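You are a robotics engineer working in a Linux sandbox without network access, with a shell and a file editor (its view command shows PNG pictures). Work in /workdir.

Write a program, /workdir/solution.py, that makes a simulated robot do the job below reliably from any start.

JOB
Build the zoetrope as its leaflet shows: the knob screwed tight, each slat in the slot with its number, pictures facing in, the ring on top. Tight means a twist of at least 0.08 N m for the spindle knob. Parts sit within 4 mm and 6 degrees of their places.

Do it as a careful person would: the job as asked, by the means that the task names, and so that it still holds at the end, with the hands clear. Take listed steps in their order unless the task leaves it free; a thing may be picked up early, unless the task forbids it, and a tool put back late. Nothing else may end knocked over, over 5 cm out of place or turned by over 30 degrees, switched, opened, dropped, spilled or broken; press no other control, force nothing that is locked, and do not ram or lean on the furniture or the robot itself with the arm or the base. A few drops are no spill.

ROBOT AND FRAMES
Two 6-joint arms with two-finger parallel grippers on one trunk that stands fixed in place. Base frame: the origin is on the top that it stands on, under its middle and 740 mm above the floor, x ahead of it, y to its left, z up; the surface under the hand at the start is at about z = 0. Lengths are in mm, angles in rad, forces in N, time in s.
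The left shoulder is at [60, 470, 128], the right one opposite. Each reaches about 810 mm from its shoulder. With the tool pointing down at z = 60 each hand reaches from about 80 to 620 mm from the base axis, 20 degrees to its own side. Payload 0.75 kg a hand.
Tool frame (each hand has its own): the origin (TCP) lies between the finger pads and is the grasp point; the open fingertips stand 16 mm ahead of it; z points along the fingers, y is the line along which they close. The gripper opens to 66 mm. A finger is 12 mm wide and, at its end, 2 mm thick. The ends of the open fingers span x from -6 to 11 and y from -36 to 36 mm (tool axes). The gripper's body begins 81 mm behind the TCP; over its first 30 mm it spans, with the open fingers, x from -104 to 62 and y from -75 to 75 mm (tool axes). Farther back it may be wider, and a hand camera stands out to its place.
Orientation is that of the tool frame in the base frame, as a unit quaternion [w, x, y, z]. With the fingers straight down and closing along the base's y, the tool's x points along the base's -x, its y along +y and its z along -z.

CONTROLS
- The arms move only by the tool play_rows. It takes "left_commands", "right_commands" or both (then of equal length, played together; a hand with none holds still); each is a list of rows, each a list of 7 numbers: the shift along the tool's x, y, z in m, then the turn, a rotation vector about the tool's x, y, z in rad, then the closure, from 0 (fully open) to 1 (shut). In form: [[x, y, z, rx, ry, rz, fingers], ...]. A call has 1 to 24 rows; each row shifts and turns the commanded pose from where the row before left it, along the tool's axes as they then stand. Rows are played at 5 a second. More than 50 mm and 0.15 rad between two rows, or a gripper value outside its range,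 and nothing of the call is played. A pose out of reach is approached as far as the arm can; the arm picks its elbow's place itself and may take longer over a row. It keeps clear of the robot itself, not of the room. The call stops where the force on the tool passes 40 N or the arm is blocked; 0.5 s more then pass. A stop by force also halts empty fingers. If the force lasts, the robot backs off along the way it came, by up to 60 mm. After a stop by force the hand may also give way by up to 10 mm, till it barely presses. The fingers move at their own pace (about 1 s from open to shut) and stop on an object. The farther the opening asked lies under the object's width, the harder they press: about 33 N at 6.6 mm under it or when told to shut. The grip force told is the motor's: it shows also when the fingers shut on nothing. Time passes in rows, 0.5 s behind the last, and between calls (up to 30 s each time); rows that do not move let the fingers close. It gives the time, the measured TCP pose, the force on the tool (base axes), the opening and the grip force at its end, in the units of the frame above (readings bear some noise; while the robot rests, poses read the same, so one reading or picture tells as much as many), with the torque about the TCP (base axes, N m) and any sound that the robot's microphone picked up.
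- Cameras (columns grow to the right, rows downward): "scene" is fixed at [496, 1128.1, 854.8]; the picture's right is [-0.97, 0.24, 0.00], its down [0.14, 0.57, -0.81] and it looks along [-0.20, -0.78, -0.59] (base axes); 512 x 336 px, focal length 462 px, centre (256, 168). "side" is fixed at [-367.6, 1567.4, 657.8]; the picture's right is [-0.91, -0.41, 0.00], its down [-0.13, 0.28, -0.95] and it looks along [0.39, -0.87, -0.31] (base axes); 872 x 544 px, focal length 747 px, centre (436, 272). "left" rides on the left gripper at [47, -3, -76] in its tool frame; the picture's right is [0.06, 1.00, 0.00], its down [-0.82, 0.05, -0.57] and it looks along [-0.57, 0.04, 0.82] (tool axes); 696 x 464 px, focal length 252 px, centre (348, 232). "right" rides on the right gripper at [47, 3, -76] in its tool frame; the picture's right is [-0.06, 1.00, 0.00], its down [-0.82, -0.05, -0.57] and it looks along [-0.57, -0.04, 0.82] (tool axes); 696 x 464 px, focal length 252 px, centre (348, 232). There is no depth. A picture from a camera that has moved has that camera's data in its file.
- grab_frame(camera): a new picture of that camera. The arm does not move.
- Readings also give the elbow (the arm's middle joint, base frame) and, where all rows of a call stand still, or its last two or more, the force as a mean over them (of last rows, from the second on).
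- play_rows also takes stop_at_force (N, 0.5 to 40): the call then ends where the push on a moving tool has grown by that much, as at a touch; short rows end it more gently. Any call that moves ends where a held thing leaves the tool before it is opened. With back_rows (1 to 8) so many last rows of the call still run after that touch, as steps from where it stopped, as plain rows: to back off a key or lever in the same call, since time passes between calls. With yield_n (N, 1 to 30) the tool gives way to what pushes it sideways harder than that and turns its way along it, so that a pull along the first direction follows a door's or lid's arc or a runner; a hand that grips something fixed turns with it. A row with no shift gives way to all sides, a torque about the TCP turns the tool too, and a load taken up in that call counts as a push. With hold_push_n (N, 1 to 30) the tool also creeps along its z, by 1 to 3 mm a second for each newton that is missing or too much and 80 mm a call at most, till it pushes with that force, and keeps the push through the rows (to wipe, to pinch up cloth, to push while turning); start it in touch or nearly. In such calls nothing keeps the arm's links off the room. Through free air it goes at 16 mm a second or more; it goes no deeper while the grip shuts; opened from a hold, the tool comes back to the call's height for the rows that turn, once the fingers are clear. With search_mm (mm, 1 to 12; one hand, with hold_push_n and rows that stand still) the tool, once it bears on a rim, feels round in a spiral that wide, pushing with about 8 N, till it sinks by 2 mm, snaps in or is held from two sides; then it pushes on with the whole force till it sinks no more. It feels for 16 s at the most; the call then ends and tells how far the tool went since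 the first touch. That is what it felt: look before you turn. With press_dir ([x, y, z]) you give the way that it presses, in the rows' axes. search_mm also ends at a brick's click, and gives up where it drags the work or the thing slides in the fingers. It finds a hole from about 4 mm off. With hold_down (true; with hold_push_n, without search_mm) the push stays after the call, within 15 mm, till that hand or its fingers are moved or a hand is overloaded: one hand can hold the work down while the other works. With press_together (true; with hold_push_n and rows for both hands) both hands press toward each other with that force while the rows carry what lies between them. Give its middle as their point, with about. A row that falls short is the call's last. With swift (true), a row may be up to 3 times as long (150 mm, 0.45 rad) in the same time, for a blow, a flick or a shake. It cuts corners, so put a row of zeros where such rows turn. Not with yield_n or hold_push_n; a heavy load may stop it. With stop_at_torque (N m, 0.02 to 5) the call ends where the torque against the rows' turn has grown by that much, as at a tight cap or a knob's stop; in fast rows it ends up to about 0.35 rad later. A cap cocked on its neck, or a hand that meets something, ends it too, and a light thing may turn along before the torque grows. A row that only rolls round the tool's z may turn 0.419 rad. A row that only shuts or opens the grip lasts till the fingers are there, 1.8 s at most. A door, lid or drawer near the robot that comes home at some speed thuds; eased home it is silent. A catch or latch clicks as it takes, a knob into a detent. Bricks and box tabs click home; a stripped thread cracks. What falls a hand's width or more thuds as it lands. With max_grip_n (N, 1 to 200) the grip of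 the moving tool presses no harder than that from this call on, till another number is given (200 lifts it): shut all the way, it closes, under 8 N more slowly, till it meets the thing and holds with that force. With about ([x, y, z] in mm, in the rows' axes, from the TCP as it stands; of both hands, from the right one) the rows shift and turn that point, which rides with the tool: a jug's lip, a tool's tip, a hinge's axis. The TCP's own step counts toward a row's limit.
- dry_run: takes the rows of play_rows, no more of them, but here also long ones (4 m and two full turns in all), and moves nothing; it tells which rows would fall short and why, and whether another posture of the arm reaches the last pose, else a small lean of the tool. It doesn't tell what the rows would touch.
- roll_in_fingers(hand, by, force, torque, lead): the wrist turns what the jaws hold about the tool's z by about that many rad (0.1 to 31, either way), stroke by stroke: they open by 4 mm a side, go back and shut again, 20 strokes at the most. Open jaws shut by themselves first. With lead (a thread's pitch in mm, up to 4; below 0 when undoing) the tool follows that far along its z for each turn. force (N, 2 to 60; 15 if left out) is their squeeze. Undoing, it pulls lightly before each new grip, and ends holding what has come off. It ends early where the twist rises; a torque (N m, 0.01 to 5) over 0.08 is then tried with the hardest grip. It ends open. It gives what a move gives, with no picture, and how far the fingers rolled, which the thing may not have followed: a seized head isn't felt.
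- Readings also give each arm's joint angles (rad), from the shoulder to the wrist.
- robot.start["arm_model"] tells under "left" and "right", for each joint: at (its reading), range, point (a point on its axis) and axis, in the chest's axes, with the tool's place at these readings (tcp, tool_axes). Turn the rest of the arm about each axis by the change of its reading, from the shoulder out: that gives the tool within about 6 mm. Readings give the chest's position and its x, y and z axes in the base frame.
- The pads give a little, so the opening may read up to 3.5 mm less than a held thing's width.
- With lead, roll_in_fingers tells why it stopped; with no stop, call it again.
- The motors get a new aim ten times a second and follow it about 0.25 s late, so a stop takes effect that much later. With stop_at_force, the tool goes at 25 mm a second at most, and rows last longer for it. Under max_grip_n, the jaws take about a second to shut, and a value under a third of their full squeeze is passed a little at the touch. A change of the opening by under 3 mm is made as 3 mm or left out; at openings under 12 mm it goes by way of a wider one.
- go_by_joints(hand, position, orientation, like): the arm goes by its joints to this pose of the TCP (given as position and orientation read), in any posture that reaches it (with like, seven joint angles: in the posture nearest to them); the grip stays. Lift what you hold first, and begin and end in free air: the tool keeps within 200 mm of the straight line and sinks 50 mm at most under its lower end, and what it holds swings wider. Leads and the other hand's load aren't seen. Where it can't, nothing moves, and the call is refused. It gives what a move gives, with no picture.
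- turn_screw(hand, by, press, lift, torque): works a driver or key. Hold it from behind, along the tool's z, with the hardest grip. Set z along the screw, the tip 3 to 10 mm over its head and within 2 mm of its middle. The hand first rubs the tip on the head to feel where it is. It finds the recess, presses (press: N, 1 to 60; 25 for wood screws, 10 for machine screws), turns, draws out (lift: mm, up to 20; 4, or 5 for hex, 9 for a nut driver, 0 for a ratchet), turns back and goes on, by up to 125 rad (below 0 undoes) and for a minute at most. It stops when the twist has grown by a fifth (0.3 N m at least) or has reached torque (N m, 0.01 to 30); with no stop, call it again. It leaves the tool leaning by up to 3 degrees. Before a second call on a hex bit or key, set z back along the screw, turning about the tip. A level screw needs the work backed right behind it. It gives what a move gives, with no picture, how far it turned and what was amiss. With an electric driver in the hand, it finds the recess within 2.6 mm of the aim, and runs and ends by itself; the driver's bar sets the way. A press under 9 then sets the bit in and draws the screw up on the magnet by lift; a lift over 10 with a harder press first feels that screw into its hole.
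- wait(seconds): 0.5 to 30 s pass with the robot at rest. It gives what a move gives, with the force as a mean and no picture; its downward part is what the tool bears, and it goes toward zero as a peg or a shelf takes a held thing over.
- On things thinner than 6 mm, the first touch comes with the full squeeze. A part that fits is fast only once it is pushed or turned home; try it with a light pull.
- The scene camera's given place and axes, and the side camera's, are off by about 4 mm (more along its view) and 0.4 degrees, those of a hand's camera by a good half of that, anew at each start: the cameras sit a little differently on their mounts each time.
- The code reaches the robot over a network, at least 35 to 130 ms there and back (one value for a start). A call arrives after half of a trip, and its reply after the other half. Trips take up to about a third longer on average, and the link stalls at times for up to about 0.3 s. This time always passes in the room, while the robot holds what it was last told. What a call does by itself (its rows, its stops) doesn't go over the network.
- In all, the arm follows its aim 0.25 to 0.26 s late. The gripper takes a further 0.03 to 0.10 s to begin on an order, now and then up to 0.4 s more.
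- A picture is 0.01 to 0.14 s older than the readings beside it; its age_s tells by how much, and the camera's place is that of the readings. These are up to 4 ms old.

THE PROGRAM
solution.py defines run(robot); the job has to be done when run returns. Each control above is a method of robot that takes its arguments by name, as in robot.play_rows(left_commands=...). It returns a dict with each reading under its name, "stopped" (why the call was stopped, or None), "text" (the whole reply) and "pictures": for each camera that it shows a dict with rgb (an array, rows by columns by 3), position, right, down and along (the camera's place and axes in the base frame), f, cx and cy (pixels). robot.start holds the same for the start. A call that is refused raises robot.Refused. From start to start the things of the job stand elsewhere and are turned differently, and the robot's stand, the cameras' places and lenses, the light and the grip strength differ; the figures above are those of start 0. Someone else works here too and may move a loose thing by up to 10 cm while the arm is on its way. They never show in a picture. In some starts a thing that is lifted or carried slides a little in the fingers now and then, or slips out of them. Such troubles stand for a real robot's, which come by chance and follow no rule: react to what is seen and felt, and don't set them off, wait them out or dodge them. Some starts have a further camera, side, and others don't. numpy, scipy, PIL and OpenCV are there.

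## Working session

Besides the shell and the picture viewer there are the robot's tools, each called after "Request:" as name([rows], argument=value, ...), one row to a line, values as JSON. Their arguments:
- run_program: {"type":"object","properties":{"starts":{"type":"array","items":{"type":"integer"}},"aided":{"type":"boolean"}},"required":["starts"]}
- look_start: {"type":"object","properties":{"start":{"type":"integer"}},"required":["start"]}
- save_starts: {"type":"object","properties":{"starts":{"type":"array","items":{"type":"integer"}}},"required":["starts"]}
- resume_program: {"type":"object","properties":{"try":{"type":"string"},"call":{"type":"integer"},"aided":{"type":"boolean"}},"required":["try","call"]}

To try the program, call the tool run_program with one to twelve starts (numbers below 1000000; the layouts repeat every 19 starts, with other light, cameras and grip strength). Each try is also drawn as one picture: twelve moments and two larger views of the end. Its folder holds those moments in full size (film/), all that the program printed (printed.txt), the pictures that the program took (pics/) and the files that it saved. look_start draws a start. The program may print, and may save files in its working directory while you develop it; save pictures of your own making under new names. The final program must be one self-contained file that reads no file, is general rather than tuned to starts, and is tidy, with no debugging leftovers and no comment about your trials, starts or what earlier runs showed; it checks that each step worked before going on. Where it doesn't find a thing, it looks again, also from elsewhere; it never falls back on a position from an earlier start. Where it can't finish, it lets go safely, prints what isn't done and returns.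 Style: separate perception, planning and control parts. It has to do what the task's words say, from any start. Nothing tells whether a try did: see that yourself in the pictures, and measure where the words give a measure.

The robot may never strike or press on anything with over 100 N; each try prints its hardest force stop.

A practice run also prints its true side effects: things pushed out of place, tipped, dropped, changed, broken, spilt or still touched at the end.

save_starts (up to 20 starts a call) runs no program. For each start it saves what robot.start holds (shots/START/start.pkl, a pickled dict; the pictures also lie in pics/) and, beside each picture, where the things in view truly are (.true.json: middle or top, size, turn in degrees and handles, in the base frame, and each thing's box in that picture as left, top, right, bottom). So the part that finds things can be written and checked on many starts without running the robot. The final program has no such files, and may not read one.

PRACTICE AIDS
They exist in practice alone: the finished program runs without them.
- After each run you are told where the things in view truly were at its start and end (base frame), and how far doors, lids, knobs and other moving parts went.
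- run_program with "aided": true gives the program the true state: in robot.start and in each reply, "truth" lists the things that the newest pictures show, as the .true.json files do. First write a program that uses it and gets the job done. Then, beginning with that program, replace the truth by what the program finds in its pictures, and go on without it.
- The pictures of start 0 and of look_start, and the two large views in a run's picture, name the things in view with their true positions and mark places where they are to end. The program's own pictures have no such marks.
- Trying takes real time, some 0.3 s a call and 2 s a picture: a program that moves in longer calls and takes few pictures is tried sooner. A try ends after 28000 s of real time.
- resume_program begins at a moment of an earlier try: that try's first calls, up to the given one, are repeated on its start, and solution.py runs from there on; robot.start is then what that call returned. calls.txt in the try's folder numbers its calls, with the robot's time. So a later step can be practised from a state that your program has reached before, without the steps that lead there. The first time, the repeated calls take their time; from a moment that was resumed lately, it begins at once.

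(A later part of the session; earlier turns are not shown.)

```bash
cd /workdir; ls; ls src dev; cat dev/build.sh; wc -l src/*
```

```text
__pycache__
dev
pics
runs
shots
solution.py
src
start0
tmp
dev:
base0.py
boards.py
build.sh
cal1.py
cal2.py
cal3.py
cal4.py
e1.py
e10.py
e11.py
e12.py
e13.py
e14.py
e15.py
e16.py
e17.py
e18.py
e19.py
e2.py
e3.py
e4.py
e5.py
e6.py
e7.py
e8.py
e9.py
ed.py
grips.py
heap.py
hooks.py
kin0.py
lay.py
load.py
log0.py
mont.py
moved.py
off.py
shot.py
slide.py
spy.py
src_before_cloth
srv.py
sum.sh
t.py
t1.py
t2.py
vis0.py
x0.py

src:
10_geometry.py
20_edges.py
25_shapes.py
30_find.py
35_read.py
40_filter.py
45_scene.py
50_plan.py
55_grips.py
60_arm.py
70_look.py
80_handle.py
90_job.py
#!/bin/bash
# usage: dev/build.sh final | dev/build.sh [extra dev files]   (dev build with tracing)
cd /workdir
if [ "$1" = final ]; then cat src/*.py > solution.py
else (cat src/*.py; sed '/^exec(open/{r dev/hooks.py
d}' dev/spy.py; [ $# -gt 0 ] && cat "$@") > solution.py; fi
python -m py_compile solution.py && wc -l solution.py
   212 src/10_geometry.py
   212 src/20_edges.py
   168 src/25_shapes.py
   244 src/30_find.py
    58 src/35_read.py
   107 src/40_filter.py
    82 src/45_scene.py
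   193 src/50_plan.py
   212 src/55_grips.py
   214 src/60_arm.py
   419 src/70_look.py
   467 src/80_handle.py
   114 src/90_job.py
  2702 total
```

```bash
cd /workdir; cat src/10_geometry.py src/20_edges.py
```

```text
"""Builds the zoetrope: bearing, disc, spacer and knob on the spindle, twelve slats, then the ring.

Lengths are in mm and angles in rad. A pose is a 4 x 4 matrix in the base frame. A twist is a
turn about a pose's own origin (three numbers, base axes) followed by a shift (three numbers).
"""
import contextlib
import copy
import functools
import itertools
import math
from collections import namedtuple

import cv2
import numpy as np
from scipy.optimize import linear_sum_assignment
from scipy.sparse.csgraph import dijkstra
from scipy.spatial import ConvexHull, cKDTree
from scipy.spatial.transform import Rotation

# ======================================================================================
# Geometry
# ======================================================================================

DEG = math.pi / 180
X, Y, Z = np.eye(3)
SIDES = ("left", "right")


class Trouble(Exception):
    """A step that did not work."""


def turn(vector):
    """Rotation matrix of a rotation vector."""
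    return cv2.Rodrigues(np.array(vector, float))[0]


def turn_of(matrix):
    """Rotation vector of a rotation matrix."""
    return Rotation.from_matrix(matrix).as_rotvec()


def unit(vector):
    vector = np.asarray(vector, float)
    return vector / np.maximum(np.linalg.norm(vector, axis=-1, keepdims=True), 1e-12)


def length(vector):
    return float(np.linalg.norm(vector))


def wrapped(angle, period=2 * math.pi):
    return (angle + period / 2) % period - period / 2


def heading(vector):
    return math.atan2(vector[1], vector[0])


def toward(angle):
    return np.array([math.cos(angle), math.sin(angle), 0.0])


def pose(position=(0, 0, 0), axes=None):
    result = np.eye(4)
    result[:3, 3] = position
    if axes is not None:
        result[:3, :3] = axes
    return result


def inverse(frame):
    return pose(-frame[:3, :3].T @ frame[:3, 3], frame[:3, :3].T)


def carry(frame, points):
    """Points given in a frame, expressed in the frame's parent."""
    return np.asarray(points, float) @ frame[:3, :3].T + frame[:3, 3]


def shifted(frame, shift):
    return pose(frame[:3, 3] + shift, frame[:3, :3])


def twisted(frame, twist):
    return pose(frame[:3, 3] + twist[3:], turn(twist[:3]) @ frame[:3, :3])


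def twist_between(first, second):
    return np.r_[turn_of(second[:3, :3] @ first[:3, :3].T), second[:3, 3] - first[:3, 3]]


def turned_about(point, vector):
    """The motion that turns everything about a point."""
    axes = turn(vector)
    return pose(point - axes @ point, axes)


def turn_onto(first, second):
    """The least rotation that takes one direction onto another."""
    axis = np.cross(first, second)
    return turn(unit(axis) * math.atan2(length(axis), float(np.dot(first, second))))


def tilt_of(frame):
    return math.acos(min(1.0, max(-1.0, frame[2, 2])))


def cross_matrix(v):
    return np.array([[0, -v[2], v[1]], [v[2], 0, -v[0]], [-v[1], v[0], 0]])


def tool_axes(yaw, lean=0.0, bank=0.0):
    """Fingers down with the camera looking toward the heading yaw; lean swings the fingers that way."""
    return turn(yaw * Z) @ turn(-lean * Y) @ turn(bank * X) @ np.diag([-1.0, 1.0, -1.0])


def spread(turns, shifts):
    """Covariance of a twist from its standard deviations."""
    return np.diag(np.r_[np.broadcast_to(turns, 3), np.broadcast_to(shifts, 3)] ** 2)


def spread_in(frame, turns, shifts, point):
    """Covariance of a twist at a point, from standard deviations about a frame's origin and along its axes."""
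    move = np.block([[np.eye(3), np.zeros((3, 3))], [cross_matrix(frame[:3, 3] - point), np.eye(3)]])
    move = move @ np.kron(np.eye(2), frame[:3, :3])
    return move @ spread(turns, shifts) @ move.T


class Chain:
    """An arm's six joints, taken from the robot's own model, and the errors that it may have."""

    USED = [0, 1, 3, 4, 5, 6]
    # Joint zeros, sag under gravity, tilts of the axes, shifts of the links, the camera's mount.
    ERRORS = np.r_[np.array([0.8, 0.8, 0.8, 2, 2, 2]) * DEG, np.full(6, 0.25 * DEG), np.full(18, 0.25 * DEG),
                   np.full(3, 2.0), np.full(15, 0.8), np.full(3, 0.25 * DEG), np.full(3, 2.5)]
    MOUNT = slice(48, 54)

    def __init__(self, model, chest):
        at = np.array(model["at"])[self.USED]
        self.limits = np.array(model["range"])[self.USED]
        self.points = carry(chest, np.array(model["point"])[self.USED])
        self.axes = unit(np.array(model["axis"])[self.USED]) @ chest[:3, :3].T
        self.home = chest @ pose(model["tcp"], Rotation.from_matrix(np.array(model["tool_axes"]).T).as_matrix())
        self.home, self.points, self.axes, _ = self.walk(-at)
        self.shoulder = self.points[1]
        upper = self.points[2] - self.shoulder
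        self.upper, self.kink = length(upper), math.atan2(upper[0], upper[2])
        self.fore = length(self.points[4] - self.points[2])
        self.hand = length(self.home[:3, 3] - self.points[4])

    def walk(self, joints, errors=None):
        """The tool's pose, and each joint's point, axis and link rotation."""
        frame, points, axes, links = np.eye(4), [], [], []
        for j in range(6):
            links.append(frame[:3, :3])
            if errors is not None:
                slip = turned_about(self.points[j], errors[12 + 3 * j:15 + 3 * j])
                frame = frame @ shifted(slip, errors[30 + 3 * j:33 + 3 * j])
            points.append(carry(frame, self.points[j]))
            axes.append(frame[:3, :3] @ self.axes[j])
            frame = frame @ turned_about(self.points[j], self.axes[j] * joints[j])
        return frame @ self.home, np.array(points), np.array(axes), links

    def forward(self, joints):
        return self.walk(joints)[0]

    def jacobian(self, joints, point):
        """Twist at a point per unit of each joint."""
        _, points, axes, _ = self.walk(joints)
        return np.r_[axes.T, np.cross(axes, point - points).T]

    def levers(self, joints):
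        """The tool's ideal pose, and roughly how hard gravity pulls at each joint."""
        ideal, points, axes, _ = self.walk(joints)
        arms = points - ideal[:3, 3]
        return ideal, (arms[:, 0] * axes[:, 1] - arms[:, 1] * axes[:, 0]) / np.array([500, 500, 500, 200, 200, 200])

    def distortion(self, joints, errors):
        """The motion from the tool's read pose to its true one."""
        ideal, lever = self.levers(joints)
        return self.walk(joints + errors[:6] + errors[6:12] * lever, errors)[0] @ inverse(ideal)

    def distortion_slopes(self, joints, errors):
        """The twist of that motion, at the origin, per unit of each error."""
        lever = self.levers(joints)[1]
        _, points, axes, links = self.walk(joints + errors[:6] + errors[6:12] * lever, errors)
        screws = np.r_[axes.T, np.cross(points, axes).T]
        tilts = [np.r_[link, cross_matrix(point) @ link] for link, point in zip(links, points)]
        shifts = [np.r_[np.zeros((3, 3)), link] for link in links]
        return np.hstack([screws, screws * lever] + tilts + shifts + [np.zeros((6, 6))])

    def elbow_y(self, joints):
        """Where the upper arm ends, across the table."""
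        return self.shoulder[1] + self.upper * math.sin(joints[1]) * math.sin(joints[0]) * np.sign(self.axes[0, 2])

    def solve(self, tool, margin=0.0):
        """Joint angles for a pose with the elbow up, or None where a joint is within margin of its end."""
        wrist = tool[:3, 3] - self.hand * tool[:3, 2] - self.shoulder
        cosine = (wrist @ wrist - self.upper ** 2 - self.fore ** 2) / (2 * self.upper * self.fore)
        if abs(cosine) > 1 or math.acos(cosine) < 2 * margin:
            return None
        bend, yaw = math.acos(cosine), heading(wrist)
        lift = math.atan2(math.hypot(*wrist[:2]), wrist[2]) - self.kink
        lift -= math.atan2(self.fore * math.sin(bend), self.upper + self.fore * cosine)
        rest = (turn(yaw * Z) @ turn((lift + bend + self.kink) * Y)).T @ tool[:3, :3] @ self.home[:3, :3].T
        joints = np.array([yaw, lift, bend + self.kink, math.atan2(rest[1, 2], rest[0, 2]),
                           math.acos(min(1.0, rest[2, 2])), math.atan2(rest[2, 1], -rest[2, 0])])
        joints[[0, 3, 5]] *= np.sign(self.axes[[0, 3, 5], 2])
        if (joints < self.limits[:, 0] + margin).any() or (joints > self.limits[:, 1] - margin).any():
            return None
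        return joints


# ======================================================================================
# Perception: pictures, and fitting a part's outline to their edges
# ======================================================================================

CAMERA = {"left": pose((47.05, -3, -76), turn((-0.4905, -0.4618, 1.4590))),
          "right": pose((47.05, 3, -76), turn((-0.4688, -0.4971, 1.5748)))}

# Colour weights whose sum rises across an edge, from the inside of a thing to its outside.
ANY_STEP = np.zeros(3)
OUT_OF_DARK = np.full(3, 1 / 3)
OUT_OF_GREEN = np.array([1.0, -0.5, 0.0])
OUT_OF_RED = np.array([-0.25, 0.7, 0.0])
OUT_OF_BRASS = np.array([0.0, -0.25, 0.8])
OUT_OF_WOOD = np.array([-0.7, 0.0, 0.5])
OUT_OF_WHITE = np.array([0.0, -0.2, -0.6])

# For hue (degrees), saturation and value: where a colour begins, is full, is still full and ends.
ALL_HUES = (-62, -61, 301, 302)
TINTS = {"green": ((70, 90, 165, 185), (0.12, 0.24, 2, 3), (0.05, 0.12, 0.5, 0.65)),
         "red": ((-25, -12, 15, 23), (0.35, 0.5, 2, 3), (0.1, 0.2, 2, 3)),
         "brass": ((30, 37, 58, 70), (0.45, 0.65, 2, 3), (0.15, 0.3, 2, 3)),
         "wood": ((15, 25, 68, 85), (0.1, 0.2, 0.6, 0.7), (0.3, 0.45, 2, 3)),
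         "white": (ALL_HUES, (-2, -1, 0.14, 0.26), (0.3, 1.0, 2, 3)),
         "dark": (ALL_HUES, (-2, -1, 2, 3), (-2, -1, 0.15, 0.6))}

Outline = namedtuple("Outline", "points tangents outward contrast weight")
Fit = namedtuple("Fit", "pose information gradient share count")


def edge(points, tangents, outward, contrast, weight=1.0, keep=slice(None)):
    count = len(points)
    parts = [np.broadcast_to(part, (count, 3)) for part in (points, tangents, outward, contrast)]
    return Outline(*(part[keep] for part in parts + [np.full(count, weight)]))


def line_edge(first, second, outward, contrast, count, weight=1.0, inset=0.12):
    first, second = np.asarray(first, float), np.asarray(second, float)
    points = first + np.linspace(inset, 1 - inset, count)[:, None] * (second - first)
    return edge(points, unit(second - first), outward, contrast, weight)


def rim(count):
    angles = np.arange(count) * 2 * math.pi / count
    return np.c_[np.cos(angles), np.sin(angles), np.zeros(count)]


def circle_edge(radius, height, contrast, count, weight=1.0, eye=None, half=0):
    """A circle round the z axis; half is 1 for the part whose wall faces the eye and -1 for the rest."""
    radial = rim(count)
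    keep = half * (radial @ eye - radius) > 0.08 * length(eye[:2]) if half else slice(None)
    return edge(radial * radius + height * Z, np.cross(Z, radial), radial, contrast, weight, keep)


def flank_edges(radius, low, high, contrast, count, eye, weight=1.0):
    """The two lines along which a cylinder's wall turns away from the eye."""
    if length(eye[:2]) < 2 * radius:
        return []
    swing = math.acos(radius / length(eye[:2]))
    radials = [toward(heading(eye) + sign * swing) for sign in (1, -1)]
    return [line_edge(radius * r + low * Z, radius * r + high * Z, r, contrast, count, weight) for r in radials]


def joined(edges):
    return Outline(*(np.concatenate(parts) for parts in zip(*edges)))


def placed(outline, frame):
    axes = frame[:3, :3].T
    return outline._replace(points=carry(frame, outline.points), tangents=outline.tangents @ axes,
                            outward=outline.outward @ axes)


class View:
    """One picture with its camera's pose, and a mask of what is known to be hidden in it."""

    def __init__(self, picture, camera):
        self.rgb = picture["rgb"].astype(np.float32)
        self.tints = {}
        self.focal = picture["f"]
        self.centre = np.array([picture["cx"], picture["cy"]]) - 0.5
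        self.camera = camera
        self.hidden = np.zeros(self.rgb.shape[:2], np.uint8)

    @property
    def eye(self):
        return self.camera[:3, 3]

    def project(self, points):
        local = (np.asarray(points, float) - self.eye) @ self.camera[:3, :3]
        return local[..., :2] / np.maximum(local[..., 2:], 1.0) * self.focal + self.centre

    def rays(self, pixels):
        flat = (np.asarray(pixels, float) - self.centre) / self.focal
        return np.concatenate([flat, np.ones(flat.shape[:-1] + (1,))], -1) @ self.camera[:3, :3].T

    def at_height(self, pixels, height):
        rays = self.rays(pixels)
        return self.eye + rays * (height - self.eye[2]) / np.minimum(rays[..., 2:], -1e-3)

    def sample(self, pixels, image=None):
        pixels = np.asarray(pixels, np.float32)
        return cv2.remap(self.rgb if image is None else image, pixels[..., 0], pixels[..., 1], cv2.INTER_CUBIC,
                         borderMode=cv2.BORDER_REPLICATE)

    def shows(self, pixels, border=4):
        rows, columns = self.hidden.shape
        inside = ((pixels > border) & (pixels < (columns - 1 - border, rows - 1 - border))).all(-1)
        spots = np.clip(np.round(pixels), 0, (columns - 1, rows - 1)).astype(int)
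        return inside & (self.hidden[spots[..., 1], spots[..., 0]] == 0)

    def without(self, hulls, border=2):
        """The same view with the pictures of some convex bodies marked as hidden."""
        view = copy.copy(self)
        view.hidden = self.hidden.copy()
        for corners in hulls:
            if ((corners - self.eye) @ self.camera[:3, 2]).max() > 5:
                hull = cv2.convexHull(np.round(np.clip(self.project(corners), -8000, 8000)).astype(np.int32))
                cv2.fillConvexPoly(view.hidden, hull, 1)
                cv2.polylines(view.hidden, [hull], True, 1, 2 * border)
        return view

    def tint(self, name):
        """How much each pixel is of this colour, from 0 to 1."""
        if name not in self.tints:
            hsv = cv2.cvtColor(cv2.GaussianBlur(self.rgb, (0, 0), 0.7) / 255, cv2.COLOR_RGB2HSV)
            hsv[..., 0] = (hsv[..., 0] + 60) % 360 - 60
            self.tints[name] = np.prod([np.interp(hsv[..., i], knees, (0, 1, 1, 0))
                                        for i, knees in enumerate(TINTS[name])], 0).astype(np.float32)
        return self.tints[name]

    def steps(self, pixels, normals, contrast, reach):
        """How far along its normal the best edge lies from each pixel, and how strong it is."""
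        offsets = np.arange(-reach - 1.0, reach + 1.01, 0.5)
        profile = self.sample(pixels[:, None] + offsets[None, :, None] * normals[:, None])
        change, offsets = profile[:, 2:] - profile[:, :-2], offsets[1:-1]
        strength = np.where(contrast.any(1)[:, None], np.einsum("nsc,nc->ns", change, contrast),
                            np.linalg.norm(change, axis=2) / 2)
        before, peak, after = strength[:, :-2], strength[:, 1:-1], strength[:, 2:]
        nearness = np.exp(-0.5 * (offsets[1:-1] / reach) ** 2)
        score = np.where((peak >= before) & (peak >= after), peak, 0)
        best = np.arange(len(pixels)), (score * nearness).argmax(1)
        bend = np.minimum(before[best] - 2 * peak[best] + after[best], -1e-6)
        return offsets[1:-1][best[1]] + np.clip(0.25 * (before[best] - after[best]) / bend, -0.5, 0.5), score[best]


def edge_terms(view, outline, origin, reach, floor=5.0):
    """For a placed outline: each visible point's gap to the picture's edge, its slope by a twist, its weight."""
    outline = Outline(*(part[view.shows(view.project(outline.points))] for part in outline))
    if not len(outline.points):
        return np.zeros(0), np.zeros((0, 6)), np.zeros(0)
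    pixels = view.project(outline.points)
    along = unit(view.project(outline.points + 0.1 * outline.tangents) - pixels)
    normals = np.c_[-along[:, 1], along[:, 0]]
    normals *= np.where(((view.project(outline.points + 0.1 * outline.outward) - pixels) * normals).sum(1) < 0,
                        -1, 1)[:, None]
    gaps, strength = view.steps(pixels, normals, outline.contrast, reach)
    by_shift = np.stack([((view.project(outline.points + 0.01 * axis) - pixels) * normals).sum(1) * 100
                         for axis in (X, Y, Z)], 1)
    slopes = np.c_[np.cross(outline.points - origin, by_shift), by_shift]
    return gaps, slopes, outline.weight * np.clip(strength / floor - 1, 0, 1)


def fit_outline(views, shape, start, covariance, reaches=(3, 2, 1.5, 1.5), guess=None):
    """The pose near start at which shape(eye) lies best on the edges in the views."""
    prior, current = np.linalg.inv(covariance), start if guess is None else guess
    for reach in reaches:
        terms = [edge_terms(view, placed(shape(carry(inverse(current), view.eye)), current), current[:3, 3], reach)
                 for view in views]
        gaps, slopes, weights = (np.concatenate(parts) for parts in zip(*terms))
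        away, step = twist_between(start, current), np.zeros(6)
        for scale in (reach, reach / 2, reach / 3, reach / 4):
            robust = weights / (1 + ((gaps - slopes @ step) / scale) ** 2) ** 2 / max(0.45, reach / 5) ** 2
            information = slopes.T @ (slopes * robust[:, None])
            step = np.linalg.solve(information + prior, slopes.T @ (robust * gaps) - prior @ away)
        current = twisted(current, step)
    misfit = gaps - slopes @ step
    good = int(((np.abs(misfit) < 0.8) & (weights > 0)).sum())
    return Fit(current, information, slopes.T @ (robust * misfit), good / max(len(gaps), 1), good)


def best_fit(views, shape, start, covariance, guesses, reaches=(3, 2, 1.5, 1.5)):
    """The fit that explains the most edge, of those begun at these guesses; nearness to start breaks ties."""
    def merit(fit):
        away = twist_between(start, fit.pose)
        return fit.share * fit.count ** 0.25 - 0.004 * away @ np.linalg.solve(covariance, away)

    return max((fit_outline(views, shape, start, covariance, reaches, guess) for guess in guesses), key=merit)


def fit_points(view, points, pixels, start, covariance):
    """The pose near start at which a thing's points show at these pixels."""
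    prior, current = np.linalg.inv(covariance), start
    for scale in (100, 30, 10, 3, 2, 2):
        world = carry(current, points)
        seen = view.project(world)
        by_shift = np.stack([(view.project(world + 0.01 * axis) - seen) * 100 for axis in (X, Y, Z)], 2)
        slopes = np.concatenate([np.cross((world - current[:3, 3])[:, None], by_shift), by_shift], 2).reshape(-1, 6)
        weights = np.repeat(1 / (1 + ((pixels - seen) ** 2).sum(1) / scale ** 2), 2)
        pull = slopes.T @ (weights * (pixels - seen).ravel()) - prior @ twist_between(start, current)
        current = twisted(current, np.linalg.solve(slopes.T @ (slopes * weights[:, None]) + prior, pull))
    return current


def blobs(mask, least, most=10 ** 6):
    """The pixels (column, row) of each connected patch of a mask."""
    count, labels, stats, _ = cv2.connectedComponentsWithStats(mask.astype(np.uint8))
    for label in range(1, count):
        left, top, width, height, area = stats[label]
        if least <= area <= most:
            yield np.argwhere(labels[top:top + height, left:left + width] == label)[:, ::-1] + (left, top)
```

```bash
cd /workdir; cat src/25_shapes.py src/30_find.py
```

```text
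# ======================================================================================
# Perception: the parts and their outlines, each in its own frame (z up its axis from its underside)
# ======================================================================================

FOOT_RADIUS, FOOT_RIM, COLLAR_RADIUS, COLLAR_TOP = 61.6, 9.7, 12.4, 36.0
SPINDLE_RADIUS, SPINDLE_TOP = 3.87, 95.0
DISC_RADIUS, RIM_INNER, RIM_TOP, HUB_RADIUS, HUB_TOP, BORE = 78.0, 60.15, 16.0, 11.85, 26.0, 4.3
SLOT_RADIUS, SLOT_LENGTH, SLOT_WIDTH = 68.15, 30.8, 3.5
SLAT_THICKNESS, SLAT_WIDTH, SLAT_HEIGHT, SLOT_DEPTH = 3.0, 30.0, 85.0, 11.5
RING_RADIUS, RING_INNER, RING_HEIGHT = 77.8, 60.9, 16.0
RACK_PITCH, RACK_BAR, BOARD_TOP = 54.0, 21.0, 9.0
BOARD_NEAR, BOARD_FAR, BOARD_HALF = -255.0, 25.0, 165.0     # from the middle of its row of slats
LEAFLET_HALF, LEAFLET_LEAN, LEAFLET_DEPTH, LEAFLET_HEIGHT = 210.0, 134.0, 193.0, 265.0
CLOTH_RADIUS, CLOTH_HEIGHT, CLOTH_HANG = 85.0, 55.0, 170.0      # crumpled; and how far it hangs from a pinch
FINGER_TIP, PAD_MIDDLE, FULL_GAP = 16.0, 3.5, 66.0
NUMBERS = range(1, 13)
SEATS = {"foot": 0.0, "bearing": COLLAR_TOP, "disc": 48.0, "spacer": 74.0, "knob": 86.0, "ring": 125.0}
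RACK_PLACES = [pose((0, (i - 2.5) * RACK_PITCH, BOARD_TOP)) for i in range(6)]

Tube = namedtuple("Tube", "radius height bore tint contrast")
TUBES = {"bearing": Tube(13.0, 12.0, BORE, "brass", OUT_OF_BRASS),
         "spacer": Tube(9.5, 12.0, BORE, "white", OUT_OF_WHITE),
         "knob": Tube(13.1, 15.8, 0.0, "red", OUT_OF_RED)}


def finger_outline(gap):
    edges = []
    for mirror in (np.array([1, 1, 1]), np.array([1, -1, 1])):
        for first, second, outward, count in (((12.9, 10.8, -4), (9, 1.6, 16), (1, 0.3, 0.3), 12),
                                              ((9, 0, 16), (-0.96, 0, 16), (0, -1, 0.3), 8),
                                              ((-0.96, 0, 16), (-7.87, 1.8, -4), (-0.3, -1, 0), 12)):
            ends = [(np.array(end) + Y * gap / 2) * mirror for end in (first, second)]
            edges.append(line_edge(*ends, np.array(outward) * mirror, OUT_OF_DARK, count, inset=0.15))
    return joined(edges)


def finger_hulls(gap):
    """Two convex bodies for each finger that together cover its picture."""
    tip = [(9, 0, 16), (9, 1.6, 16), (-1, 0, 16), (-20, 4, -40), (20, 4, -40), (20, 27, -40), (-20, 27, -40)]
    root = [(24, 2, -42), (24, 30, -42), (-20, 2, -42), (20, 2, -66), (20, 30, -66), (-20, 2, -66)]
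    return [(np.array(body) + Y * gap / 2) * (1, sign, 1) for sign in (1, -1) for body in (tip, root)]


def foot_base_outline(eye):
    return joined([circle_edge(FOOT_RADIUS, 0, OUT_OF_GREEN, 120, 0.5, eye, 1),
                   circle_edge(FOOT_RADIUS, FOOT_RIM, OUT_OF_GREEN, 120, 1.0, eye, -1)])


def spindle_outline(eye, bare_from):
    return joined(flank_edges(SPINDLE_RADIUS, bare_from + 3, SPINDLE_TOP - 8, ANY_STEP, 14, eye, 0.5)
                  + [circle_edge(SPINDLE_RADIUS - 1, SPINDLE_TOP, ANY_STEP, 12, 0.2, eye, -1)])


def foot_outline(eye):
    return joined([foot_base_outline(eye), spindle_outline(eye, COLLAR_TOP),
                   circle_edge(COLLAR_RADIUS, COLLAR_TOP, ANY_STEP, 32, 0.7, eye, 1)])


def slot_frame(number):
    """A slot's mouth in the disc's frame (slot 12 lies along x): x outward, z up."""
    angle = -number * math.pi / 6
    return pose(SLOT_RADIUS * toward(angle) + RIM_TOP * Z, turn(angle * Z))


def slot_outline(number):
    half_x, half_y = X * SLOT_WIDTH / 2, Y * SLOT_LENGTH / 2
    edges = [line_edge(s * half_x - half_y, s * half_x + half_y, s * X, OUT_OF_DARK, 6) for s in (1, -1)]
    edges += [line_edge(s * half_y - half_x, s * half_y + half_x, s * Y, OUT_OF_DARK, 2, inset=0.4) for s in (1, -1)]
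    return placed(joined(edges), slot_frame(number))


SLOT_OUTLINES = {number: slot_outline(number) for number in NUMBERS}


def disc_outline(eye, slots=NUMBERS, bare_hub=True):
    edges = [SLOT_OUTLINES[number] for number in slots]
    edges += [circle_edge(DISC_RADIUS, RIM_TOP, ANY_STEP, 144, 0.25), circle_edge(RIM_INNER, RIM_TOP, ANY_STEP, 120, 0.2)]
    if bare_hub:
        edges += [circle_edge(BORE, HUB_TOP, OUT_OF_DARK, 16), circle_edge(HUB_RADIUS, HUB_TOP, ANY_STEP, 24, 0.5)]
    else:
        edges.append(circle_edge(DISC_RADIUS, 0, ANY_STEP, 144, 0.2, eye, 1))
    return joined(edges)


def tube_outline(eye, tube):
    """A short cylinder seen from anywhere, with a bore unless that is 0."""
    radius, height, bore, _, contrast = tube
    radial = rim(48)
    wall = (radial @ eye - radius) / length(eye)
    edges = flank_edges(radius, 0, height, contrast, 5, eye)
    for level, normal in ((0, -Z), (height, Z)):
        face = (eye - level * Z) @ normal > 0
        circle = (radial * radius + level * Z, np.cross(Z, radial))
        if face:
            edges.append(edge(*circle, radial, contrast, 1.0, wall < -0.03))
            edges.append(edge(*circle, radial, ANY_STEP, 0.5, wall > 0.15))
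            if bore:
                edges.append(circle_edge(bore, level, OUT_OF_DARK, 16))
        else:
            edges.append(edge(*circle, normal, contrast, 0.5, wall > 0.1))
    return joined(edges)


def ring_outline(eye):
    return joined([circle_edge(RING_RADIUS, RING_HEIGHT, OUT_OF_RED, 144, 1.0, eye, -1),
                   circle_edge(RING_RADIUS, 0, OUT_OF_RED, 144, 0.3, eye, 1),
                   circle_edge(RING_INNER, RING_HEIGHT, ANY_STEP, 120, 0.5)])


def slat_outline(eye, low=0.0, high=SLAT_HEIGHT):
    """The silhouette of a slat between two heights; its picture faces along -x."""
    half = np.array([SLAT_THICKNESS, SLAT_WIDTH, SLAT_HEIGHT]) / 2
    eye, edges = eye - half[2] * Z, []
    for along, (first, second) in enumerate(((1, 2), (0, 2), (0, 1))):
        for one, other in itertools.product((-1, 1), repeat=2):
            if (one * eye[first] > half[first]) != (other * eye[second] > half[second]):
                outward = one * np.eye(3)[first] + other * np.eye(3)[second]
                middle, reach = outward * half + half[2] * Z, np.eye(3)[along] * half
                edges.append(line_edge(middle - reach, middle + reach, outward, OUT_OF_DARK, (3, 10, 24)[along],
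                                       inset=(0.3, 0.08, 0.02)[along]))
    outline = joined(edges)
    return Outline(*(part[np.abs(outline.points[:, 2] - (low + high) / 2) < (high - low) / 2 + 0.01] for part in outline))


def rack_outline(eye):
    return joined([placed(slat_outline(eye - place[:3, 3], RACK_BAR - BOARD_TOP + 2), place) for place in RACK_PLACES])


def drum(radius, low, high, count=16):
    return np.r_[rim(count) * radius + low * Z, rim(count) * radius + high * Z]


def box(xs, ys, zs):
    return np.array(list(itertools.product(xs, ys, zs)), float)


def bodies(name):
    """The corners of convex bodies that together make up a thing; a number stands for that slat."""
    if name in TUBES:
        return [drum(TUBES[name].radius, 0, TUBES[name].height)]
    if name == "foot":
        return [drum(FOOT_RADIUS, 0, FOOT_RIM + 2), drum(COLLAR_RADIUS, 0, COLLAR_TOP, 8),
                drum(SPINDLE_RADIUS, 0, SPINDLE_TOP, 6)]
    if name == "disc":
        return [drum(DISC_RADIUS, 0, RIM_TOP, 24), drum(HUB_RADIUS, 0, HUB_TOP, 8)]
    if name == "ring":
        wall = box((RING_INNER, RING_RADIUS + 1), (-13, 13), (0, RING_HEIGHT))
        return [wall @ turn(step * 20 * DEG * Z) for step in range(18)]
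    if name == "cloth":
        return [drum(CLOTH_RADIUS, 0, CLOTH_HEIGHT)]
    if name == "leaflet":
        return [np.array([(x, y, z) for y in (-LEAFLET_HALF, LEAFLET_HALF)
                          for x, z in ((0, 0), (LEAFLET_LEAN, LEAFLET_HEIGHT), (LEAFLET_DEPTH, 0))])]
    return [box((-SLAT_THICKNESS / 2, SLAT_THICKNESS / 2), (-SLAT_WIDTH / 2, SLAT_WIDTH / 2), (0, SLAT_HEIGHT))]


def middle_of(name, frame):
    return carry(frame, np.concatenate(bodies(name)).mean(0))


def board_outline(eye):
    """The near edge and the sides of a board's top."""
    corners = [(x, y, BOARD_TOP) for x, y in ((0, -BOARD_HALF), (BOARD_NEAR, -BOARD_HALF),
                                              (BOARD_NEAR, BOARD_HALF), (0, BOARD_HALF))]
    return joined([line_edge(first, second, outward, OUT_OF_WOOD, 40, 0.3, 0.02)
                   for first, second, outward in zip(corners, corners[1:], (-Y, -X, Y))])


# ======================================================================================
# Perception: finding the parts in a picture
# ======================================================================================

def slot_marks(view, height):
    """Dark dashes of a slot's size: their middles, their crosswise directions and their pixels."""
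    grey = cv2.GaussianBlur(view.rgb.mean(2), (0, 0), 0.7)
    ground = cv2.morphologyEx(grey, cv2.MORPH_CLOSE, np.ones((17, 17), np.uint8))
    marks = []
    for darkness in (0.5, 0.62, 0.75):
        for pixels in blobs((grey < darkness * ground) & (ground > 70) & (view.hidden == 0), 12, 2500):
            flat = view.at_height(pixels, height)[:, :2]
            variances, directions = np.linalg.eigh(np.cov(flat.T))
            width, span = np.sqrt(12 * np.abs(variances))
            if 22 < span < 40 and width < 8 and all(length(flat.mean(0) - mark[0]) > 6 for mark in marks):
                marks.append((flat.mean(0), directions[:, 0], pixels.mean(0)))
    return marks


def spot_disc(view, height):
    """A rough pose of the disc, up to a twelfth of a turn, with its slots' middles and their pixels."""
    marks = slot_marks(view, height + RIM_TOP)
    if len(marks) < 5:
        return None
    votes = np.array([middle + sign * SLOT_RADIUS * across for middle, across, _ in marks for sign in (1, -1)])
    near = np.linalg.norm(votes[:, None] - votes[None], axis=2) < 18
    agreed = np.nonzero(near[near.sum(1).argmax()])[0]
    if len(agreed) < 5:
        return None
    centre = votes[agreed].mean(0)
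    angles = np.array([heading(marks[vote // 2][0] - centre) for vote in agreed])
    yaw = np.angle(np.exp(12j * angles).mean()) / 12
    points = np.array([slot_frame(-round((angle - yaw) / (30 * DEG)))[:3, 3] for angle in angles])
    return pose((*centre, height), turn(yaw * Z)), points, np.array([marks[vote // 2][2] for vote in agreed])


def tint_at(view, tint, points):
    """The tint at some points, and whether they are in sight."""
    pixels = view.project(points)
    seen = view.shows(pixels, 1)
    spots = np.round(pixels * seen[..., None]).astype(int)
    return view.tint(tint)[spots[..., 1], spots[..., 0]] * seen, seen


def mean_tint(views, tint, points, frames, unseen):
    """For each of a thing's possible frames, the mean tint at its points; near unseen where few are in sight."""
    world = (np.asarray(points) @ frames[:, :3, :3].swapaxes(1, 2) + frames[:, None, :3, 3]).astype(np.float32)
    values, seen = (np.sum(part, (0, 2)) for part in zip(*(tint_at(view, tint, world) for view in views)))
    doubt = 0.25 * len(points)
    return (values + doubt * unseen) / (seen + doubt)


def frames_round(frame, xs, ys, yaws=(0.0,)):
    """A grid of frames, shifted and turned level from one."""
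    shifts = np.array([(x, y, 0) for x in xs for y in ys])
    frames = np.array([np.tile(pose(frame[:3, 3], turn(yaw * Z) @ frame[:3, :3]), (len(shifts), 1, 1)) for yaw in yaws])
    frames[..., :3, 3] += shifts
    return frames.reshape(-1, 4, 4)


def scan(views, tint, borders, frames, step, yaw_step=0.0):
    """The frame, refined between the given ones, at which a tint best fills a thing and stops at its borders.

    Each border is a pair: points just inside the thing and points just outside.
    """
    for scale in (0.4, 0.15, 0):
        scores = np.mean([mean_tint(views, tint, inside, frames, 0.0) - mean_tint(views, tint, outside, frames, 0.5)
                          for inside, outside in borders], 0)
        best, steps = frames[scores.argmax()], scale * np.arange(-3, 4)
        frames = frames_round(best, step * steps, step * steps, np.unique(yaw_step * steps))
    return best, float(scores.max())


def table_grid(height, step):
    return frames_round(pose(height * Z), np.arange(0, 720, step), np.arange(-620, 620, step))


def level_grid(cell):
    """Points all over the table, as an image."""
    return np.stack(np.meshgrid(np.arange(-60, 820, cell), np.arange(-660, 660, cell), 0, indexing="ij"), -1)[:, :, 0]


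def spot_foot(views):
    inside = np.r_[rim(12) * 50, rim(6) * 30] + FOOT_RIM * Z
    frame, score = scan(views, "green", [(inside, rim(16) * 78)], table_grid(0, 14), 14)
    return frame if score > 0.3 else None


def spot_ring(views):
    inside, outside = rim(24) * 69 + RING_HEIGHT * Z, np.r_[rim(12) * 98, rim(8) * 42] + RING_HEIGHT / 2 * Z
    frame, score = scan(views, "red", [(inside, outside)], table_grid(BOARD_TOP, 10), 10)
    return frame if score > 0.45 else None


def spot_cloths(view, cell=4.0):
    """The middles of round patches full of folds, in a view in which all known things are hidden."""
    light = np.log(cv2.GaussianBlur(view.rgb, (0, 0), 1.2) + 20)
    edges = (np.hypot(cv2.Sobel(light, -1, 1, 0), cv2.Sobel(light, -1, 0, 1)).max(2) > 0.17) & (view.hidden == 0)
    ground = level_grid(cell) + CLOTH_HEIGHT / 2 * Z
    pixels = view.project(ground)
    folds = view.sample(pixels, edges.astype(np.float32)) > 0.5
    folds = (folds & view.shows(pixels) & (np.linalg.norm(ground - view.eye, axis=2) < 550)).astype(np.uint8)
    for operation, size in ((cv2.MORPH_CLOSE, 5), (cv2.MORPH_OPEN, 15)):
        folds = cv2.morphologyEx(folds, operation, cv2.getStructuringElement(cv2.MORPH_ELLIPSE, (size, size)))
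    for cells in blobs(folds, 100):
        narrow, wide = 2 * cell * np.sqrt(np.linalg.eigvalsh(np.cov(cells.T)))
        if narrow > 0.6 * CLOTH_RADIUS and wide < 1.7 * CLOTH_RADIUS:
            yield ground[cells[:, 1], cells[:, 0]].mean(0) * (1, 1, 0)


def spot_board(views, sign):
    """The frame of the board to the left (sign 1) or right, at the middle of its row of slats."""
    def near_edge(insets):
        return box(BOARD_NEAR + insets, np.linspace(-150, 150, 10), [BOARD_TOP])

    def sides(insets):
        return box(np.linspace(-240, 0, 8), np.r_[BOARD_HALF - insets, insets - BOARD_HALF], [BOARD_TOP])

    borders = [(points(np.array([5, 14])), points(np.array([-5, -14]))) for points in (near_edge, sides)]
    frames = frames_round(pose(), np.arange(300, 620, 10), sign * np.arange(120, 480, 10), np.arange(-16, 17, 4) * DEG)
    frame, score = scan(views, "wood", borders, frames, 10, 4 * DEG)
    return frame if score > 0.35 else None


def leaflet_points(across, up):
    """Points of the leaflet's front, in a frame at the middle of its lower edge; up runs from 0 to 1."""
    return np.array([(rise * LEAFLET_LEAN, y, rise * LEAFLET_HEIGHT) for y in across for rise in up])


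def spot_leaflet(views):
    def border(inset):
        half = LEAFLET_HALF - inset
        return np.r_[leaflet_points(np.linspace(-190, 190, 12), [inset / LEAFLET_HEIGHT]),
                     leaflet_points((-half, half), np.linspace(0.05, 0.9, 7))]

    frames = frames_round(pose(), np.arange(380, 700, 10), np.arange(-200, 200, 10), np.arange(-12, 13, 4) * DEG)
    frame, score = scan(views, "white", [(border(9), border(-9))], frames, 10, 4 * DEG)
    return frame if score > 0.1 else None


def roundness(image, radii):
    """For each point of a colour image, how well its edges run round that point at all these radii (in pixels)."""
    slopes = cv2.Sobel(image, -1, 1, 0) + 1j * cv2.Sobel(image, -1, 0, 1)
    field = (slopes ** 2).sum(2) / ((np.abs(slopes) ** 2).sum(2) + 40 ** 2)
    steps, scores = np.arange(-int(max(radii)) - 1, int(max(radii)) + 2), []
    offsets = steps + 1j * steps[:, None]
    for radius in radii:
        band = np.maximum(0, 1 - np.abs(np.abs(offsets) - radius))
        kernel = band / band.sum() * np.exp(2j * np.angle(offsets))
        scores.append(cv2.filter2D(field.real, -1, kernel.real) + cv2.filter2D(field.imag, -1, kernel.imag))
    return np.maximum(np.min(scores, 0), 0)


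def spot_tubes(views, tube, floor, cell=1.5):
    """Places where a lone patch of a small part's colour and size shows, or its round top; the likeliest first."""
    ground = level_grid(cell)
    ground[..., 2] = floor(ground) + tube.height
    size, totals, weights = round(1.5 * tube.radius / cell) | 1, 0, 0.3
    for view in views:
        tint, seen = (image.astype(np.float32) for image in tint_at(view, tube.tint, ground))
        seen = cv2.blur(seen, (size, size))
        inner = cv2.blur(tint, (size, size)) / np.maximum(seen, 0.6)
        round_it = [np.roll(inner, step, (0, 1)) for step in np.round(rim(10)[:, :2] * (2 * tube.radius + 10) / cell).astype(int)]
        score = np.maximum(inner - np.sort(round_it, 0)[-2], 0)
        if tube.bore:
            circles = roundness(view.sample(view.project(ground)), (tube.radius / cell, tube.bore / cell))
            score += 2 * np.maximum(circles - 0.25, 0) * np.minimum(1, inner / 0.1) * (seen > 0.9)
        weight = seen * np.minimum(1, (300 / np.linalg.norm(ground - view.eye, axis=2)) ** 3)
        totals += weight * cv2.GaussianBlur(cv2.dilate(score.astype(np.float32), np.ones((5, 5))), (0, 0), 1)
        weights += weight
    scores, places = totals / weights, []
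    while scores.max() > 0.08 and len(places) < 8:
        best = np.unravel_index(scores.argmax(), scores.shape)
        places.append((ground[best] - tube.height * Z, float(scores[best])))
        scores[np.linalg.norm(ground - ground[best], axis=2) < 22] = 0
    return places


def slat_tips(view, frame):
    """The corners that end the edge-on picture of a slat in the hand, and their pixels."""
    near = np.sign(carry(inverse(frame), view.eye)[1]) * SLAT_WIDTH / 2
    corners = np.array([(0, near, 0), (0, -near, SLAT_HEIGHT)])
    expected, found = view.project(carry(frame, corners)), []
    along, across = np.meshgrid(np.arange(-26, 26.1, 0.5), np.arange(-12, 12.1, 0.5))
    for corner, pixel, way in zip(corners, expected, unit(expected - expected[::-1])):
        pixels = pixel + along[..., None] * way + across[..., None] * (-way[1], way[0])
        light = cv2.blur(np.log(np.maximum(view.sample(pixels).mean(2), 0) + 20), (5, 5))
        step = np.roll(light, -4, 1) - np.roll(light, 4, 1)
        aside = round(SLAT_THICKNESS * view.focal / length(carry(frame, corner) - view.eye) + 4)
        score = np.minimum(np.roll(step, 2, 0), np.roll(step, -2, 0))
        score -= np.maximum(0, np.maximum(np.roll(step, aside, 0), np.roll(step, -aside, 0)))
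        score *= (np.abs(along) < 23) * np.exp(-(along / 25) ** 2 - (across / 3.5) ** 2)
        if score.max() > 0.05:
            peak = np.maximum(score - 0.7 * score.max(), 0) * (np.abs(along - along.flat[score.argmax()]) < 3)
            found.append(np.r_[corner, np.tensordot(peak, pixels) / peak.sum()])
    return np.hsplit(np.reshape(found, (-1, 5)), [3])


def table_cast(view):
    """The factors that give the grey table its usual colour in this picture, or None where little of it shows."""
    ground = box(np.arange(0, 700, 12), np.arange(-500, 500, 12), [0])
    pixels = view.project(ground)
    pixels = np.round(pixels[view.shows(pixels) & (np.linalg.norm(ground - view.eye, axis=1) < 600)]).astype(int)
    seen = view.rgb[pixels[:, 1], pixels[:, 0]]
    grey = seen[(seen.min(1) > 0.72 * seen.max(1)) & (seen.max(1) > 60) & (seen.max(1) < 245)]
    return np.median((0.96, 1, 0.96) * grey[:, 1:2] / grey, 0) if len(grey) > 200 else None


def fit_rack(view, board, reach):
    """The fit of a board's row of slats, looked for up to so far behind and before where it is expected."""
    guesses = [guess for shift in np.arange(-reach, reach + 1, 12) for guess in jogged(board @ pose(shift * X), 6)]
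    covariance = spread(np.array([0.3, 0.3, 1.5]) * DEG, (6 + reach, 6, 1.5))
    return best_fit([view], rack_outline, board, covariance, guesses, (6, 4, 3, 2, 1.5))


def jogged(frame, step):
    """A frame and its level neighbours."""
    return [shifted(frame, shift) for shift in np.r_[[0 * Z], rim(6) * step]]


def tube_colour(view, tube, frame):
    """How much more a small part's tint shows on its upper side than round it."""
    lying = tilt_of(frame) > 45 * DEG
    if lying:
        inside = carry(frame, Z * np.linspace(0.2, 0.8, 4)[:, None] * tube.height) + tube.radius * unit(Z - frame[:3, 2] * frame[2, 2])
    else:
        inside = carry(frame, rim(12) * (tube.radius + tube.bore) / 2 + tube.height * Z)
    outside = carry(frame, tube.height / 2 * Z) + rim(16) * (tube.radius + 9)
    (inner, inner_seen), (outer, outer_seen) = tint_at(view, tube.tint, inside), tint_at(view, tube.tint, outside)
    return np.median(inner[inner_seen]) - np.median(outer[outer_seen]) if inner_seen.any() and outer_seen.any() else 0


def fit_tube(view, tube, place):
    """How well a small part that stands or lies near a place on the floor explains the picture, and its frame."""
    starts = [(pose(place), spread(0.7 * DEG, (5, 5, 0.4)), 4)]
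    for yaw in np.arange(0, 180, 30) * DEG:
        frame = pose(place + tube.radius * Z, turn(yaw * Z) @ turn(math.pi / 2 * Y)) @ pose(-tube.height / 2 * Z)
        starts.append((frame, spread(np.array([0.7, 0.7, 15]) * DEG, (5, 5, 0.4)), 5))
    fits = [best_fit([view], lambda eye: tube_outline(eye, tube), start, covariance, jogged(start, step), (5, 3, 2, 1.5))
            for start, covariance, step in starts]
    return max(((fit.share * min(1, fit.count / 20) * min(1, tube_colour(view, tube, fit.pose) / 0.12), fit.pose)
                for fit in fits), key=lambda option: option[0])
```

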